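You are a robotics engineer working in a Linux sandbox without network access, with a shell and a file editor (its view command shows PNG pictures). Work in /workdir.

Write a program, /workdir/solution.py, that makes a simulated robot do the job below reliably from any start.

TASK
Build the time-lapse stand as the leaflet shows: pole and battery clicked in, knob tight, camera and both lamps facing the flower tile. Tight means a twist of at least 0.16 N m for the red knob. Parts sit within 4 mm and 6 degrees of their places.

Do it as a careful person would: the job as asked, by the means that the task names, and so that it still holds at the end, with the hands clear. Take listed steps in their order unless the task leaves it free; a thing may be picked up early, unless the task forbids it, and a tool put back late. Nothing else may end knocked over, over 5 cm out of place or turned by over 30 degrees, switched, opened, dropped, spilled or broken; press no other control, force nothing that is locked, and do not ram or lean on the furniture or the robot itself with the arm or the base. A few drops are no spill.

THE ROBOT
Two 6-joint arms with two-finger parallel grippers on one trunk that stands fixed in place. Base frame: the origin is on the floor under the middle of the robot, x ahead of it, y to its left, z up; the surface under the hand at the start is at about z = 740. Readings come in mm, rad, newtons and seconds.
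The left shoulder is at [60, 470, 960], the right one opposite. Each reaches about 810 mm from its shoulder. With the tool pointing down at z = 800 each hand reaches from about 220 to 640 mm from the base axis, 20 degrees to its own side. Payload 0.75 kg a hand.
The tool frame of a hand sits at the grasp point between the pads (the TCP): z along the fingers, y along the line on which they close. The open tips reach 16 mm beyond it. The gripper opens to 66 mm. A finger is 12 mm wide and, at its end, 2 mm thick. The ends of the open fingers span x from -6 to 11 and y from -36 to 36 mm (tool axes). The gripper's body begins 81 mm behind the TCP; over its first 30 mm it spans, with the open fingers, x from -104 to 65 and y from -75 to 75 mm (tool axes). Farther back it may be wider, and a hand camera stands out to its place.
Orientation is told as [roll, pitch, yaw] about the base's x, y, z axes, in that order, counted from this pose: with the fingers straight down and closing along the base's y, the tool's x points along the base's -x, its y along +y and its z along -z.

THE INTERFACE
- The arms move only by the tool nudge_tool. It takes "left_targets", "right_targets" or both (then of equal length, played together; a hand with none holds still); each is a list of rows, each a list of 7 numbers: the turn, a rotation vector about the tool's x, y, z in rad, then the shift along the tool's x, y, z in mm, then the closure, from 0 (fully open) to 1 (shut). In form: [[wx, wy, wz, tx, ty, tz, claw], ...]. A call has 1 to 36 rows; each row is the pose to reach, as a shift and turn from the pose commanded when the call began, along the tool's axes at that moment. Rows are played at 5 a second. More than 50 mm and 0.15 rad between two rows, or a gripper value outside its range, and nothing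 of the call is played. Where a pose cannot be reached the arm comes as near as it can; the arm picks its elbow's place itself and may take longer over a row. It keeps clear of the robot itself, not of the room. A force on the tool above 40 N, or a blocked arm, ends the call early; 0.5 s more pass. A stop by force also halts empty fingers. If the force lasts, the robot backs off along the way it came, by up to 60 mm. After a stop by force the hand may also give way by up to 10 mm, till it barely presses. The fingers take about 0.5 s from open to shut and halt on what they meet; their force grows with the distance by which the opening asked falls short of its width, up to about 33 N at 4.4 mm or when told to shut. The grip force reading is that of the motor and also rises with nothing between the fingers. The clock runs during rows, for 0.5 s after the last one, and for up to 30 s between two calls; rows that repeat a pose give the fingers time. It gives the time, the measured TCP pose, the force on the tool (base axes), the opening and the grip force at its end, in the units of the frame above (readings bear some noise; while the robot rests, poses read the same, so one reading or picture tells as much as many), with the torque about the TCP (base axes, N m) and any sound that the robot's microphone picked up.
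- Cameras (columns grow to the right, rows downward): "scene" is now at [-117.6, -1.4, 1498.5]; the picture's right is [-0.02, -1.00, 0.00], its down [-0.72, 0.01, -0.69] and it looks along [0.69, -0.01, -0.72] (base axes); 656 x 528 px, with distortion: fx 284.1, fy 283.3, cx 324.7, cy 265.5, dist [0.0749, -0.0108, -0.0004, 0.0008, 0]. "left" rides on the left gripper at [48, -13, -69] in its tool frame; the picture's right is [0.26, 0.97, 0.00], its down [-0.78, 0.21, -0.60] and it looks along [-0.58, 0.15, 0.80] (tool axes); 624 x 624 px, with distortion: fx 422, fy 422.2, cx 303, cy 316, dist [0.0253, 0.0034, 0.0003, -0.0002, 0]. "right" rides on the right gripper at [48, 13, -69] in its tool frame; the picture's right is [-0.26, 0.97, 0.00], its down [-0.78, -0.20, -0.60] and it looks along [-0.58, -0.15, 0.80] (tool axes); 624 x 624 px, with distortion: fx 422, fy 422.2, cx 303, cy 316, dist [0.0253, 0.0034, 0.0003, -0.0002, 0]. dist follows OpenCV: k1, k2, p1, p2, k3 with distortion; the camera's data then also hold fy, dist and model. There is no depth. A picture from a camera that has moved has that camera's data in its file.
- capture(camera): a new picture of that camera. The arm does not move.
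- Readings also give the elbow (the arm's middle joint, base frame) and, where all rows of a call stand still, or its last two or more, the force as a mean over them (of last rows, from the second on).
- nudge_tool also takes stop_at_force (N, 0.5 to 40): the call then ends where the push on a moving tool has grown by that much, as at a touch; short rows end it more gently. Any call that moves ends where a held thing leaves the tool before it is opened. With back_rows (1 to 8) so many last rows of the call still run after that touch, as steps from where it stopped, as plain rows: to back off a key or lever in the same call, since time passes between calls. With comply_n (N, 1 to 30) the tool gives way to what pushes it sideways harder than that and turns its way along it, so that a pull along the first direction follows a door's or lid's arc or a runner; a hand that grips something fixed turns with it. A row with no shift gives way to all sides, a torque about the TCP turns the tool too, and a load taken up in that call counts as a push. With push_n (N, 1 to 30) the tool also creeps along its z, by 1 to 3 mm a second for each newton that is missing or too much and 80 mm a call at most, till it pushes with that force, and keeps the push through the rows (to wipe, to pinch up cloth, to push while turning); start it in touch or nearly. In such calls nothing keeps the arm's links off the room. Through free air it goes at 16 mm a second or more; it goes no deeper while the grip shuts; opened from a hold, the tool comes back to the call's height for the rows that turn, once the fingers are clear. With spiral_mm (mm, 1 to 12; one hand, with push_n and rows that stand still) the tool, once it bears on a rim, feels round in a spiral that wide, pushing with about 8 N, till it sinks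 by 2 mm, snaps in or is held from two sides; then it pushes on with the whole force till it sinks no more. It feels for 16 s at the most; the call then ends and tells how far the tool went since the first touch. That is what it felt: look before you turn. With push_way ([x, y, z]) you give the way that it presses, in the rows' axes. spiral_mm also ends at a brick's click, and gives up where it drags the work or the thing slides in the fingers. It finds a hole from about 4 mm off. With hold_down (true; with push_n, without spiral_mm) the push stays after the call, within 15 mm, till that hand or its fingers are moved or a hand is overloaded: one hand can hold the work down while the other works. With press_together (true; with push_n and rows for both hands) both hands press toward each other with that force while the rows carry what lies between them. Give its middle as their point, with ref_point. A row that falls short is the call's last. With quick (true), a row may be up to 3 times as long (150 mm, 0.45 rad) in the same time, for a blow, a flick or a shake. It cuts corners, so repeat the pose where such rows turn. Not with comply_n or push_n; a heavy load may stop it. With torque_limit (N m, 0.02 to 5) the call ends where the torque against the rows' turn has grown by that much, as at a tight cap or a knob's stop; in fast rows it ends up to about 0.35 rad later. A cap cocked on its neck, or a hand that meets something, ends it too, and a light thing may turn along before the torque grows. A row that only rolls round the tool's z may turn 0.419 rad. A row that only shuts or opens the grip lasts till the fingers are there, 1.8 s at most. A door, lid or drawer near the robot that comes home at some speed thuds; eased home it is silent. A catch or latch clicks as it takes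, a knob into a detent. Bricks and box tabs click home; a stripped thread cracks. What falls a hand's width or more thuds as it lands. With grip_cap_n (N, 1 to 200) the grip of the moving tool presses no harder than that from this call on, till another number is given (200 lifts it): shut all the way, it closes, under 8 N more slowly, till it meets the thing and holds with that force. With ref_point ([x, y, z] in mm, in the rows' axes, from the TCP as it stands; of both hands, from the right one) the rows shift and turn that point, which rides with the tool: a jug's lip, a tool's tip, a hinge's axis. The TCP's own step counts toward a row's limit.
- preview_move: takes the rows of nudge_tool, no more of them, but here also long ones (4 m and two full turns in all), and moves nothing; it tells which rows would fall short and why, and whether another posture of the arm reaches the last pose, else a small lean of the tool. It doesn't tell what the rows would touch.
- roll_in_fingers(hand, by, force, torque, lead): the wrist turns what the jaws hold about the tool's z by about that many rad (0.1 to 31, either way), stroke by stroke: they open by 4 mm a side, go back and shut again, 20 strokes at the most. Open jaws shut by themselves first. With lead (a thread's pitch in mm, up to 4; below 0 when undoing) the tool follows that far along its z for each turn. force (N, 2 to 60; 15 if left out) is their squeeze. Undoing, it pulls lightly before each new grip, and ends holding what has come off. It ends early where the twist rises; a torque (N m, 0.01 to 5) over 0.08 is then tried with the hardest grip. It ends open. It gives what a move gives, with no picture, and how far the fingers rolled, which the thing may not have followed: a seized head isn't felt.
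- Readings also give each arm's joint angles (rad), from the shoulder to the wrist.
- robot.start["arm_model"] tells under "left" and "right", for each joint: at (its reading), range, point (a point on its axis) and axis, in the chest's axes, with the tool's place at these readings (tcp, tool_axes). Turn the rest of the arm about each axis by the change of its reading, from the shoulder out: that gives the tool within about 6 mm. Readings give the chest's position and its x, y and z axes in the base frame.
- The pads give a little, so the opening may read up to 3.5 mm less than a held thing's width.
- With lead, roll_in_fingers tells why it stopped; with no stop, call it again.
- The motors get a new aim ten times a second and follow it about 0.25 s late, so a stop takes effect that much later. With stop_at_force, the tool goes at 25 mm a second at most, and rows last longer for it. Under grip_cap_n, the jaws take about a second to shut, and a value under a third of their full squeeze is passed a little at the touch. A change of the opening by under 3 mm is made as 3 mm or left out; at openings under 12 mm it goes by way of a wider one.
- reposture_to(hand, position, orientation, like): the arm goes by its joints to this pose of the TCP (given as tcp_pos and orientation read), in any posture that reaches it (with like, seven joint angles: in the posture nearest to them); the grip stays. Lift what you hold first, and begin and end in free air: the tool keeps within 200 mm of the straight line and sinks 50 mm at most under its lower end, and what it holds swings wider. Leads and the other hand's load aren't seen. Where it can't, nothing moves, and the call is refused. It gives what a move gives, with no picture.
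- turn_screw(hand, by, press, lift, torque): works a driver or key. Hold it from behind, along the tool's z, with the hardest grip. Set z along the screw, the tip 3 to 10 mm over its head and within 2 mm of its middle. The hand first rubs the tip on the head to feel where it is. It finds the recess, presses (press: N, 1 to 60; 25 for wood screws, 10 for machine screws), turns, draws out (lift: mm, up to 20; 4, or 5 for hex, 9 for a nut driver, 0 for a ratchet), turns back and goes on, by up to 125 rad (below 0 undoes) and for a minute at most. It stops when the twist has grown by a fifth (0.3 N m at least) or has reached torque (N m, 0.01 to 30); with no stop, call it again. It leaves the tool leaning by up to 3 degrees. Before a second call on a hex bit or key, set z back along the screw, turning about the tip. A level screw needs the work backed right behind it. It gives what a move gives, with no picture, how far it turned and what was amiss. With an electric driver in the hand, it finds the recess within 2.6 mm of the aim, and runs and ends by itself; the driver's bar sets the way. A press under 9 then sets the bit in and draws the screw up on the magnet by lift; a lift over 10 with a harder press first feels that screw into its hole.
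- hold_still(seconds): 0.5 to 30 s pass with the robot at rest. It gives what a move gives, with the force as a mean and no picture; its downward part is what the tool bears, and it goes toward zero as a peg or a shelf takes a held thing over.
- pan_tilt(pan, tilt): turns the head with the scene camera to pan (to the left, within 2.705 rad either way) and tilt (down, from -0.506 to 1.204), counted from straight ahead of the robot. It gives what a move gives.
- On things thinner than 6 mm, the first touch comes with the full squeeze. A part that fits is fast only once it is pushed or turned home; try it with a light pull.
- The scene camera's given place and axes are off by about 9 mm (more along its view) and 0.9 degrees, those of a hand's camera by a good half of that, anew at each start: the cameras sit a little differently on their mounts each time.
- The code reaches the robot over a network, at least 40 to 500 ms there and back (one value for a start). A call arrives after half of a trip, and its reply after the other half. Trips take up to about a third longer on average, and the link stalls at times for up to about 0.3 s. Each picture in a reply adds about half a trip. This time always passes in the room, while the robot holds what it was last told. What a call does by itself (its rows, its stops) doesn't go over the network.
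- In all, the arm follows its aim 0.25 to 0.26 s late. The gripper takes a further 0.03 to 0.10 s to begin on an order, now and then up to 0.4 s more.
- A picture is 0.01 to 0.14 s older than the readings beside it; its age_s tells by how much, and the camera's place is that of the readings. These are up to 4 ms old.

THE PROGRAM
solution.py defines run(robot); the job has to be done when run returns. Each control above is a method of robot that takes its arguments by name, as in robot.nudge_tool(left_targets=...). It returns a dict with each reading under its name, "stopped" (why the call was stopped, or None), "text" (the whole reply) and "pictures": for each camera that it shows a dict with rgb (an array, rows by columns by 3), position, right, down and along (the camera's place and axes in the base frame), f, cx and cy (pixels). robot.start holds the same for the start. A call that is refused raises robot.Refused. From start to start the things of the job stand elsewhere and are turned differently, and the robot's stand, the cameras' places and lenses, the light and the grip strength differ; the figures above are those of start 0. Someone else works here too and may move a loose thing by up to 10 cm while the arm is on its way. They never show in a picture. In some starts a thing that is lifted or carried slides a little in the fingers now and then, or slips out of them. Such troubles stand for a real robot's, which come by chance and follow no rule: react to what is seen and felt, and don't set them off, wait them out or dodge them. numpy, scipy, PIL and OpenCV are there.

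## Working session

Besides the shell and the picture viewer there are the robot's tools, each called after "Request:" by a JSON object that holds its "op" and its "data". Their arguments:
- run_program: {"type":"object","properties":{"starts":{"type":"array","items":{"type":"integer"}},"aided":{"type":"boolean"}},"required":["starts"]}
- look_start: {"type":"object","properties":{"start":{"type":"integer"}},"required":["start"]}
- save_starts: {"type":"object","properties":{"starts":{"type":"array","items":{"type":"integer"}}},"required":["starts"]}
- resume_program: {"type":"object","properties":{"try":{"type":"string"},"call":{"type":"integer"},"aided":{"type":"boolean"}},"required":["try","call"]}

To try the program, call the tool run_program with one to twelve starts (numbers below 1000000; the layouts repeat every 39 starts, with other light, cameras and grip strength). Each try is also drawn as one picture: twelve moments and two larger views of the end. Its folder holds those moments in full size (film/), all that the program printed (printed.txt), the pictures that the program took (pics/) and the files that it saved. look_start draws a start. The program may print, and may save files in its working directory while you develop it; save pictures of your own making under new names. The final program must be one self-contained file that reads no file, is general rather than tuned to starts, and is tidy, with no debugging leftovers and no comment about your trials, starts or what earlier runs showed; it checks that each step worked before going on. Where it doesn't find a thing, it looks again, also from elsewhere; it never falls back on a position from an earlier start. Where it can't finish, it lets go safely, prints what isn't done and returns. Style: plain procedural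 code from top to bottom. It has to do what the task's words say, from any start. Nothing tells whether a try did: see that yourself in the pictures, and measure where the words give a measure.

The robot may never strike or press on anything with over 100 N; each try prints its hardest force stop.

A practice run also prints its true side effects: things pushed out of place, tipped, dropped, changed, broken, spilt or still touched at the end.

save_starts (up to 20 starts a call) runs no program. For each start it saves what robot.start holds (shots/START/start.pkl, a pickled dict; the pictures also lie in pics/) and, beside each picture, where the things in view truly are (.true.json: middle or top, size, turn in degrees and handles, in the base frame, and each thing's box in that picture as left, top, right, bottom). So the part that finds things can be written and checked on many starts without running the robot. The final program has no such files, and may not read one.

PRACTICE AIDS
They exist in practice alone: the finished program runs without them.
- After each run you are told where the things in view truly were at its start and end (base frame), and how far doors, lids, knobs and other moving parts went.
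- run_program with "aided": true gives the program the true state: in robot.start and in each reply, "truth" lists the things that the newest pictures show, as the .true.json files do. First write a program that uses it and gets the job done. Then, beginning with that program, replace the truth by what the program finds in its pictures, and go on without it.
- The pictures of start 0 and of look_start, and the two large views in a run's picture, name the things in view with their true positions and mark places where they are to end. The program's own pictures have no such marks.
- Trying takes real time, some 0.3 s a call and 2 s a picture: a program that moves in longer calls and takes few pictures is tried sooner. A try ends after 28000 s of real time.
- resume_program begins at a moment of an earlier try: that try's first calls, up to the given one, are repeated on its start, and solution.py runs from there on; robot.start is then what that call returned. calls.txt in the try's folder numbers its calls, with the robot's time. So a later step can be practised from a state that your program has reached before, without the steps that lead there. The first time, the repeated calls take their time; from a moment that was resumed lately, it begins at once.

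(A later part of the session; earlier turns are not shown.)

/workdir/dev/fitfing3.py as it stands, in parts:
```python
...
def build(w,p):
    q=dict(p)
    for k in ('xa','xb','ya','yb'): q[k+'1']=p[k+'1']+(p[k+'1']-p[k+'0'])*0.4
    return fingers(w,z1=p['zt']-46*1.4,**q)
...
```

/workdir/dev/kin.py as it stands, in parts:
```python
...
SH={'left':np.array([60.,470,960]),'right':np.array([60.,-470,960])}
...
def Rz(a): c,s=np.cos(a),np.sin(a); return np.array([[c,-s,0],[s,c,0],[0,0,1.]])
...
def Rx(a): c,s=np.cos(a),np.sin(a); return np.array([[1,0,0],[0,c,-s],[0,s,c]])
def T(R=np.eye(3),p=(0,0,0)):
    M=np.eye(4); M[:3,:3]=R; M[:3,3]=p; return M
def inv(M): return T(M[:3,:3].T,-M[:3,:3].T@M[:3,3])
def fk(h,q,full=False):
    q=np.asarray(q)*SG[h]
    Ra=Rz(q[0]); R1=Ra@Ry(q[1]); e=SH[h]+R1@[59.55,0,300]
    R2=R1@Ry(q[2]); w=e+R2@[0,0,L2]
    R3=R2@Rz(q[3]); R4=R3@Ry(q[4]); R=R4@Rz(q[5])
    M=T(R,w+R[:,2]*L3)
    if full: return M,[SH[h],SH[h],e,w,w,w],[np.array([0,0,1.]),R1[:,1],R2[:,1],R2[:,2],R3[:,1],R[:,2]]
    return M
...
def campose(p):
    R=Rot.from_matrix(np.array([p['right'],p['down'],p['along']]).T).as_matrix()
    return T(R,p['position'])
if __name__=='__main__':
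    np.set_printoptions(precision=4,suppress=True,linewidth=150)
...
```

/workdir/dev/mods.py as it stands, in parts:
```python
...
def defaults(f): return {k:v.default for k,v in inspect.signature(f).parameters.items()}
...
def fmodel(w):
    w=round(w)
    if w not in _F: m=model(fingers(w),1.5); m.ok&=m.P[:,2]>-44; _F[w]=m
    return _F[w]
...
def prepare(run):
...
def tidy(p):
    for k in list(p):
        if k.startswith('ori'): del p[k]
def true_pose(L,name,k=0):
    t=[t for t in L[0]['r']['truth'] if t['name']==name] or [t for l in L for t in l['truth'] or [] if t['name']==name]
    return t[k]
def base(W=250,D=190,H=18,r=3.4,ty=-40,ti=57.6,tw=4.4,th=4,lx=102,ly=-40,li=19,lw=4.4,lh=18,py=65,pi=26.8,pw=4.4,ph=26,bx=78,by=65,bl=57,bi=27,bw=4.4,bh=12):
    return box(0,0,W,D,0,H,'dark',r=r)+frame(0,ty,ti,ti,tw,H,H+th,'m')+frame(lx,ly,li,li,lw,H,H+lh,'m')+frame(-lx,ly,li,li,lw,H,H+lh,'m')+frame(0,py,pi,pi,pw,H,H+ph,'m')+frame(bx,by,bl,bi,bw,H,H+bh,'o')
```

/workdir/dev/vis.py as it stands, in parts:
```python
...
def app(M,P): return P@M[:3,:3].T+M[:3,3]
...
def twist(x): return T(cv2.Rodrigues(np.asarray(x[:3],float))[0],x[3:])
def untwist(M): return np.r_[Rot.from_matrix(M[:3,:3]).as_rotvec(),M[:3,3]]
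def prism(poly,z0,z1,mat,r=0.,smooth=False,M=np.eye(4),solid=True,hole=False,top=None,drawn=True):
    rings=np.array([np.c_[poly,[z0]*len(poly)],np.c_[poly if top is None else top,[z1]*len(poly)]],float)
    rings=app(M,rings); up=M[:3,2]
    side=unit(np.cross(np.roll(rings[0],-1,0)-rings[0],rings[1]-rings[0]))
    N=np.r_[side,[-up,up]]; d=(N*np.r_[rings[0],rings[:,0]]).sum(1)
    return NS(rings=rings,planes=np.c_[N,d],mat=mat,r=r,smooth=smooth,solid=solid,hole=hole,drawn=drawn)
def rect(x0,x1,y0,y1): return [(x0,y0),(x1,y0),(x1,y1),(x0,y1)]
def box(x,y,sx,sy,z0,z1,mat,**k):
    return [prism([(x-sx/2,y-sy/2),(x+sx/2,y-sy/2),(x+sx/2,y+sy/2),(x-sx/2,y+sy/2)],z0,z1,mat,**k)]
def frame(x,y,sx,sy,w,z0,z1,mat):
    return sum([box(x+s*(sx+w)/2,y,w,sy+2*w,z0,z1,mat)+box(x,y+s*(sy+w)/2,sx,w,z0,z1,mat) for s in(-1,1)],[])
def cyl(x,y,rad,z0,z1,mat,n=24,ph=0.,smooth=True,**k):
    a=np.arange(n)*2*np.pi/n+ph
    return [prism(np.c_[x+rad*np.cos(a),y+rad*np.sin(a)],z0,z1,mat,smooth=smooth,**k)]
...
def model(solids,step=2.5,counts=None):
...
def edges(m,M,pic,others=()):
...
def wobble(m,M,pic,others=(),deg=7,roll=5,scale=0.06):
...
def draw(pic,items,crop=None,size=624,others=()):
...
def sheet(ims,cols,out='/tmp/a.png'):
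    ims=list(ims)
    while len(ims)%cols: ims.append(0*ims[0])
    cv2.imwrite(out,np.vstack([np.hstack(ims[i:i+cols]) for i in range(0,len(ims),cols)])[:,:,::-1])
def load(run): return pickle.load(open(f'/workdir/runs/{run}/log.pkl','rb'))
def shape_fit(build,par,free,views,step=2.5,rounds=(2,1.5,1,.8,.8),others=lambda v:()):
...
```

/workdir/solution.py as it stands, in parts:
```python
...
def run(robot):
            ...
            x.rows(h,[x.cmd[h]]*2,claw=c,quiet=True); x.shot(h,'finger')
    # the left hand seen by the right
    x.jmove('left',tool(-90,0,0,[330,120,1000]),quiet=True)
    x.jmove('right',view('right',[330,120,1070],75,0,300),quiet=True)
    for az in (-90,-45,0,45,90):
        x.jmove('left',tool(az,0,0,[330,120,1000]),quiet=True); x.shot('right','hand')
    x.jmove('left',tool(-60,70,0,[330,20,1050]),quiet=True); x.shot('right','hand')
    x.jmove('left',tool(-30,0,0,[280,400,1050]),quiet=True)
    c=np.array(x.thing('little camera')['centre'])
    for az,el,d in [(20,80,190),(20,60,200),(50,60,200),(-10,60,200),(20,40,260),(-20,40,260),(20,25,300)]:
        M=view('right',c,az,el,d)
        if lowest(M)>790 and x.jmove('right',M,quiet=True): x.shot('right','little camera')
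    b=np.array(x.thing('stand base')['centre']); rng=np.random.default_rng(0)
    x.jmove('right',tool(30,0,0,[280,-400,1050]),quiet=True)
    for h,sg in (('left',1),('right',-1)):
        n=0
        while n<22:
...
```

```bash
cd /workdir/dev
cat > calib.py <<'E'
from mods import *
BASE=model(base(H=20,r=4,ti=57.3,tw=4.75,li=18.5,lw=4.8,pi=26.5,pw=4.8,bl=56.5,bi=26.5,bw=4.8),3)
SD=np.r_[np.radians([.7,.7,.7,2.5,2.5,2.5]),[.005]*3,8,5,1.5,[.005]*3,1.5,1.5,1.5]
def tooltrue(h,q,x): return T(p=SH[h])@twist(x[6:12])@T(p=-SH[h])@fk(h,q+x[:6])@twist(x[12:18])
def calibrate(L,B):
    from scipy.optimize import least_squares
    for h in SH:
        obs=[]
        for l in L:
            if l['tag']=='stand base' and l['h']==h and len(obs)<10:
                f=wobble(BASE,inv(campose(l['pic']))@B,l['pic'],l['occ']); tidy(l['pic'])
                if f.score>0.85: obs.append((l['q'],B@inv(f.M)@l['mount']))
        s=least_squares(lambda x:np.r_[x/SD,np.concatenate([untwist(inv(tooltrue(h,q,x))@M)/([.003]*3+[1]*3) for q,M in obs])],np.zeros(18),x_scale=SD)
        for l in L:
            if l['h']==h: l['C']=tooltrue(h,l['q'],s.x)@inv(l['mount'])
if __name__=='__main__':
    A=[]
    for run in ['006_start30','006_start16','008_start16','008_start19']:
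        L=prepare(run); t=true_pose(L,'stand base'); B=T(Rz(np.radians(t['yaw'])),t['centre'][:2]+[740]); calibrate(L,B)
        for i,l in enumerate(L):
            l['pic'].pop('img',None)
            if l['tag'] not in('finger','hand','stand base'): A.append(dict(run=run,i=i,pic=l['pic'],C=l['C'],tag=l['tag'],h=l['h'],mount=l['mount'],truth=L[0]['r']['truth']+[t for t in l['truth'] if t['name']=='little camera']))
    pickle.dump(A,open('/tmp/partviews.pkl','wb'))
E
time python3 calib.py
cat > fitparts.py <<'E'
from mods import *
A=pickle.load(open('/tmp/partviews.pkl','rb'))
def pole(w=26,z1=142,t=16,z2=164,sr=4,H=174,r=0.8): return box(0,0,w,w,0,z1,'m',r=r)+box(0,0,t,t,z1-3,z2,'m',r=r)+cyl(0,0,sr,z2-2,H,'m',n=12)
def lamp(w=18,zs=84,hy=-6,hz=92,ang=0.55,hw=44,hd=14,hh=30,r=1.2,r2=2,fw=40,fh=26,ft=0.8):
    M=T(Rx(ang),[0,hy,hz])
    return box(0,0,w,w,0,zs,'d',r=r)+box(0,0,hw,hd,-hh/2,hh/2,'d',r=r2,M=M)+box(0,-hd/2,fw,2*ft,-fh/2,fh/2,'c',M=M)
def boom(hi=16.5,hw=7.5,hh=22,aw=20,ah=18,a0=0,ty=-105,tx=58,tl=42,tw=4.5,th=12,fz=4,tailw=20,tailh=8,tail=65,py=53,pr=4,H=38,hr=13,t0=0):
    return frame(0,0,hi,hi,hw,0,hh,'d')+[prism(rect(-aw/2,aw/2,ty+tl/2+tw-1,-hi/2-1),a0,ah,'d',r=1),prism(rect(-tailw/2,tailw/2,hi/2+1,tail),0,tailh,'d',r=1)]+frame(0,ty,tx,tl,tw,t0,th,'d')+box(0,ty,tx,tl,t0,fz,'d')+cyl(0,ty,hr,fz-.01,fz,'x',n=8,ph=np.pi/8,smooth=False,hole=True)+cyl(0,py,pr,tailh-1,H,'m',n=12)
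def camera(w=56,d=40,z0=10,z1=36,r=4,lr=11,sw=47,sd=31,st=0.6): return box(0,0,w,d,z0,z1,'g',r=r)+cyl(0,0,lr,0,z0+1,'d')+box(0,0,sw,sd,z1-1,z1+st,'w')
def weight(R=19,H=20,hr=4.5): return cyl(0,0,R,0,H,'m',n=32)+cyl(0,0,hr,H-.01,H,'x',n=12,hole=True)
def battery(w=56,d=26,H=36,r=3): return box(0,0,w,d,0,H,'o',r=r)
def tile(w=56,H=16,r=0.5): return box(0,0,w,w,0,H,'w',r=r)
def knob(R=19.5,lr=5,c=15.5,z0=13,H=25,hub=9,r=1):
    return cyl(0,0,hub,0,z0+1,'r',n=16)+cyl(0,0,c,z0,H,'r',r=r)+sum([cyl((R-lr)*np.cos(a),(R-lr)*np.sin(a),lr,z0,H,'r',n=12,r=r) for a in np.arange(6)*np.pi/3],[])
def board1(W=190,D=240,H=6,px=-45,py=70,pi=27,pw=4,ph=14,lx=50,l1=68,l2=-12,li=19,lw=4,lh=14): return box(0,0,W,D,0,H,'w')+frame(px,py,pi,pi,pw,H,H+ph,'w')+frame(lx,l1,li,li,lw,H,H+lh,'w')+frame(lx,l2,li,li,lw,H,H+lh,'w')
def board2(W=200,D=240,H=6,x=45,dx=19,y=70,w=10,l=40,h=11): return box(0,0,W,D,0,H,'w')+box(x-dx,y,w,l,H,H+h,'w')+box(x+dx,y,w,l,H,H+h,'w')
def go(build,name,fixed,sel=lambda a,t:True,stages=1,step=2,dmax=330,show=3):
    par=defaults(build); m=model(build(**par),step); views=[]
    lo,hi=(m.P-m.r[:,None]).min(0),(m.P+m.r[:,None]).max(0)
    for a in A:
        seen=[]
        for t in a['truth']:
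            if t['name']!=name or not sel(a,t) or t['centre'] in seen: continue
            seen.append(t['centre']); best=None; occ=[(fmodel(66),a['mount'],0.8)]
            for sg in ((1,-1) if t['tilt'] else (1,)):
                M=inv(a['C'])@T(Rz(np.radians(t['yaw']))@Rx(sg*np.radians(t['tilt'])),t['centre'])@T(p=-(lo+hi)/2)
                if np.linalg.norm(app(M,m.mid))>dmax or len(edges(m,M,a['pic'],occ).i)<0.7*len(edges(m,M,{**a['pic'],'f':100,'fy':100}).i): continue
                f=wobble(m,M,a['pic'],occ,deg=1.4,roll=0,scale=0); tidy(a['pic'])
                if best is None or f.score>best.score: best=f
            if best and best.score>0.35: views.append(NS(pic=a['pic'],M=best.M,occ=occ))
    free=[k for k in par if k not in fixed]; print(name,end=': ')
    par,m=shape_fit(build,par,free,views,step,(3,3,2,2,1.5,1),lambda v:v.occ)
    top=np.percentile([v.score for v in views],70); views=[v for v in views if v.score>top-0.15]
    par,m=shape_fit(build,par,free,views,step,(1.5,1,.8,.8),lambda v:v.occ)
    views.sort(key=lambda v:np.linalg.norm(app(v.M,m.mid)))
    return [draw(v.pic,[(m,v.M)],8,380,v.occ) for v in views[:show]]
if __name__=='__main__':
    ims=go(pole,'square pole',['w','r'])+go(lamp,'little lamp',['hw','r','r2'],show=4)+go(boom,'camera boom',['ty'],show=3)+go(camera,'little camera',['w'],show=2)
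    sheet(ims,4)
E
time python3 fitparts.py | grep -v "^$" | awk -F'|' '{print $1}' | cut -c1-520 | awk 'NR%2==0 || 1' | grep -v "^ *0\.\|^ *\[" 
```

```text
square pole: z1=144.17(0.16), t=15.91(0.03), z2=167.52(0.16), sr=3.53(0.02), H=177.51(0.16) 
z1=145.44(0.18), t=15.94(0.03), z2=168.78(0.18), sr=3.56(0.03), H=178.65(0.18) 
little lamp: w=18.14(0.02), zs=82.54(0.10), hy=-9.33(0.03), hz=91.18(0.10), ang=0.45(0.00), hd=13.76(0.03), hh=31.83(0.05), fw=42.77(0.13), fh=29.50(0.20), ft=0.14(0.05) 
w=18.02(0.02), zs=82.23(0.10), hy=-9.52(0.03), hz=91.04(0.10), ang=0.44(0.00), hd=13.66(0.04), hh=32.07(0.06), fw=42.62(0.71), fh=29.59(0.71), ft=-0.17(0.71) 
camera boom: hi=16.71(0.04), hw=7.69(0.02), hh=23.94(0.04), aw=22.09(0.03), ah=15.64(0.06), a0=0.44(0.06), tx=56.89(0.05), tl=40.88(0.05), tw=4.76(0.02), th=11.27(0.07), fz=4.23(0.07), tailw=22.00(0.03), tailh=9.36(0.04), tail=65.89(0.07), py=52.21(0.05), pr=3.83(0.01), H=37.19(0.07), hr=13.30(0.03), t0=-0.01(0.07) 
hi=16.73(0.04), hw=7.70(0.02), hh=23.99(0.04), aw=22.06(0.03), ah=15.73(0.06), a0=0.48(0.06), tx=56.90(0.05), tl=40.84(0.05), tw=4.78(0.02), th=11.41(0.07), fz=4.42(0.07), tailw=22.03(0.03), tailh=9.38(0.04), tail=66.03(0.07), py=52.14(0.05), pr=3.98(0.01), H=36.56(0.08), hr=13.42(0.03), t0=0.14(0.07) 
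little camera: d=38.72(0.04), z0=10.37(0.22), z1=36.10(0.21), r=0.47(0.14), lr=10.63(0.25), sw=51.01(0.08), sd=33.66(0.05), st=1.64(0.06) 
d=38.55(0.05), z0=10.02(0.22), z1=36.47(0.21), r=1.39(0.16), lr=10.30(0.24), sw=51.16(0.09), sd=33.81(0.06), st=1.16(0.06) 
real	0m49.421s
user	0m47.816s
sys	0m1.522s

real	0m52.554s
user	0m51.235s
sys	0m1.186s
```

View /tmp/a.png

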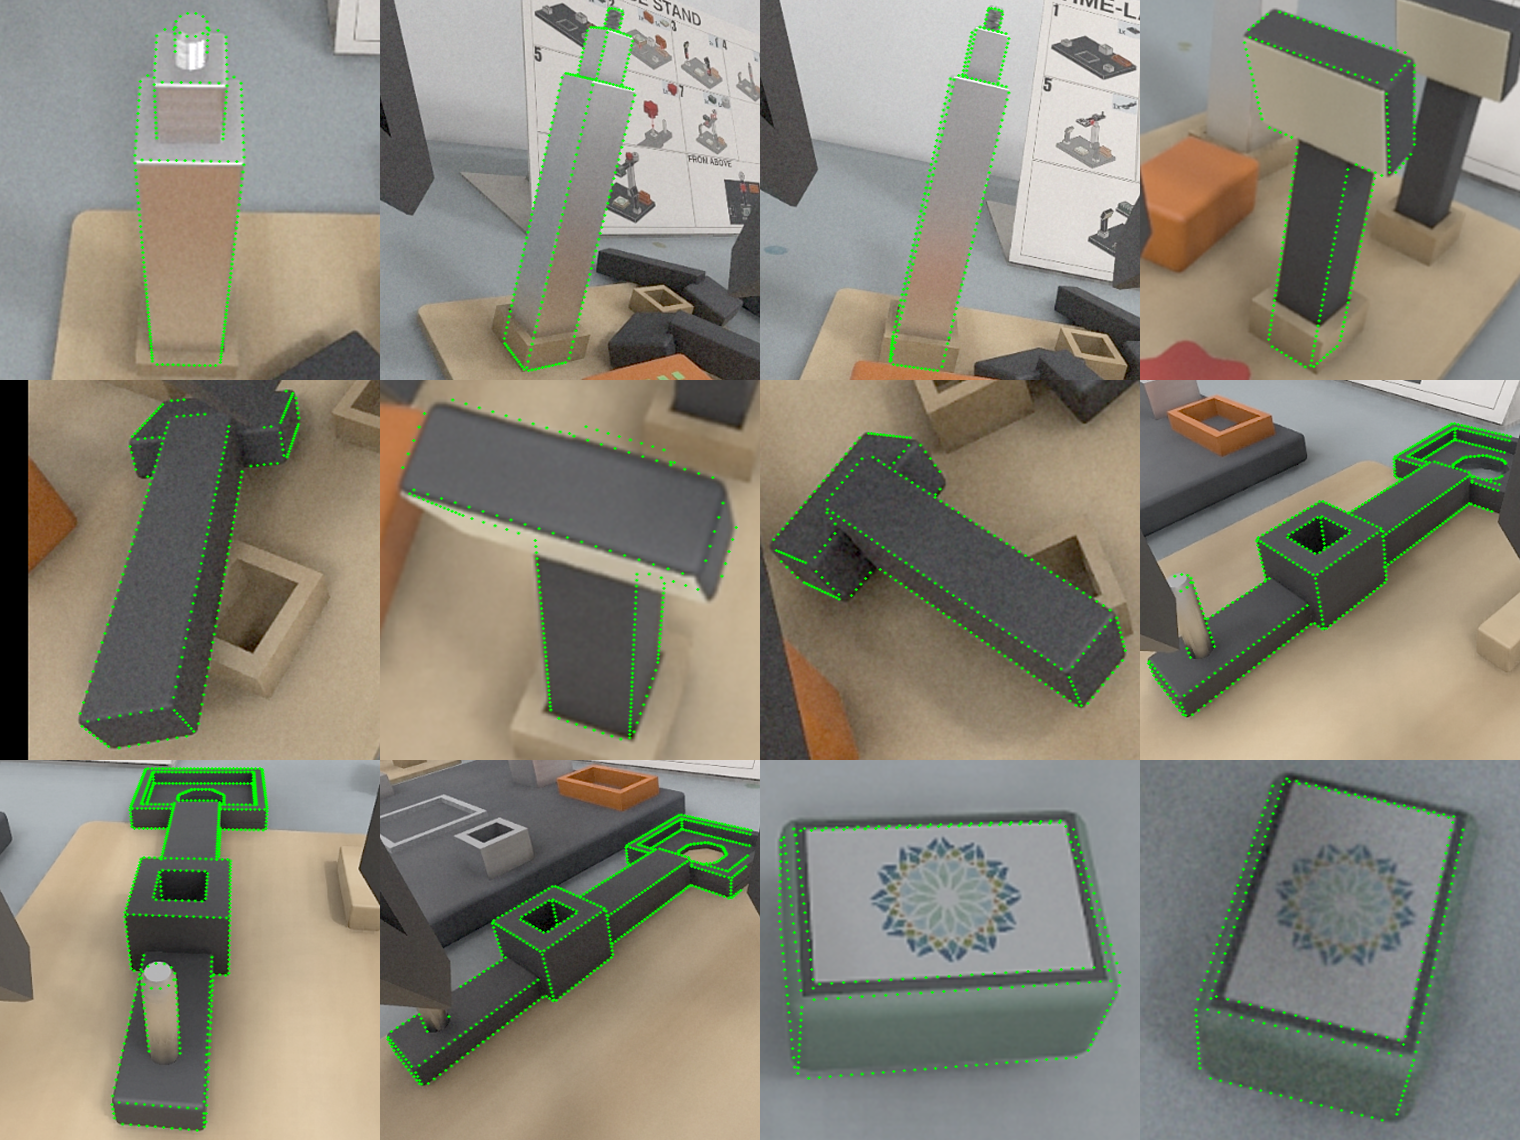

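```bash
cd /workdir; ls; ls dev runs; wc -l dev/*.py
```

```text
dev
pics
runs
shots
solution.py
start0
dev:
__pycache__
armerr.py
armfit.py
calib.py
ex.py
fitbase.py
fitfing.py
fitfing2.py
fitfing3.py
fitparts.py
kin.py
lm.py
mods.py
mont.py
vis.py

runs:
003_start5
004_start0
005_start30
006_start16
006_start30
007_start30
008_start16
008_start19
008_start21
   14 dev/armerr.py
   37 dev/armfit.py
   23 dev/calib.py
   55 dev/ex.py
   15 dev/fitbase.py
   19 dev/fitfing.py
   45 dev/fitfing2.py
   51 dev/fitfing3.py
   39 dev/fitparts.py
   47 dev/kin.py
   15 dev/lm.py
   43 dev/mods.py
   19 dev/mont.py
  180 dev/vis.py
  602 total
```

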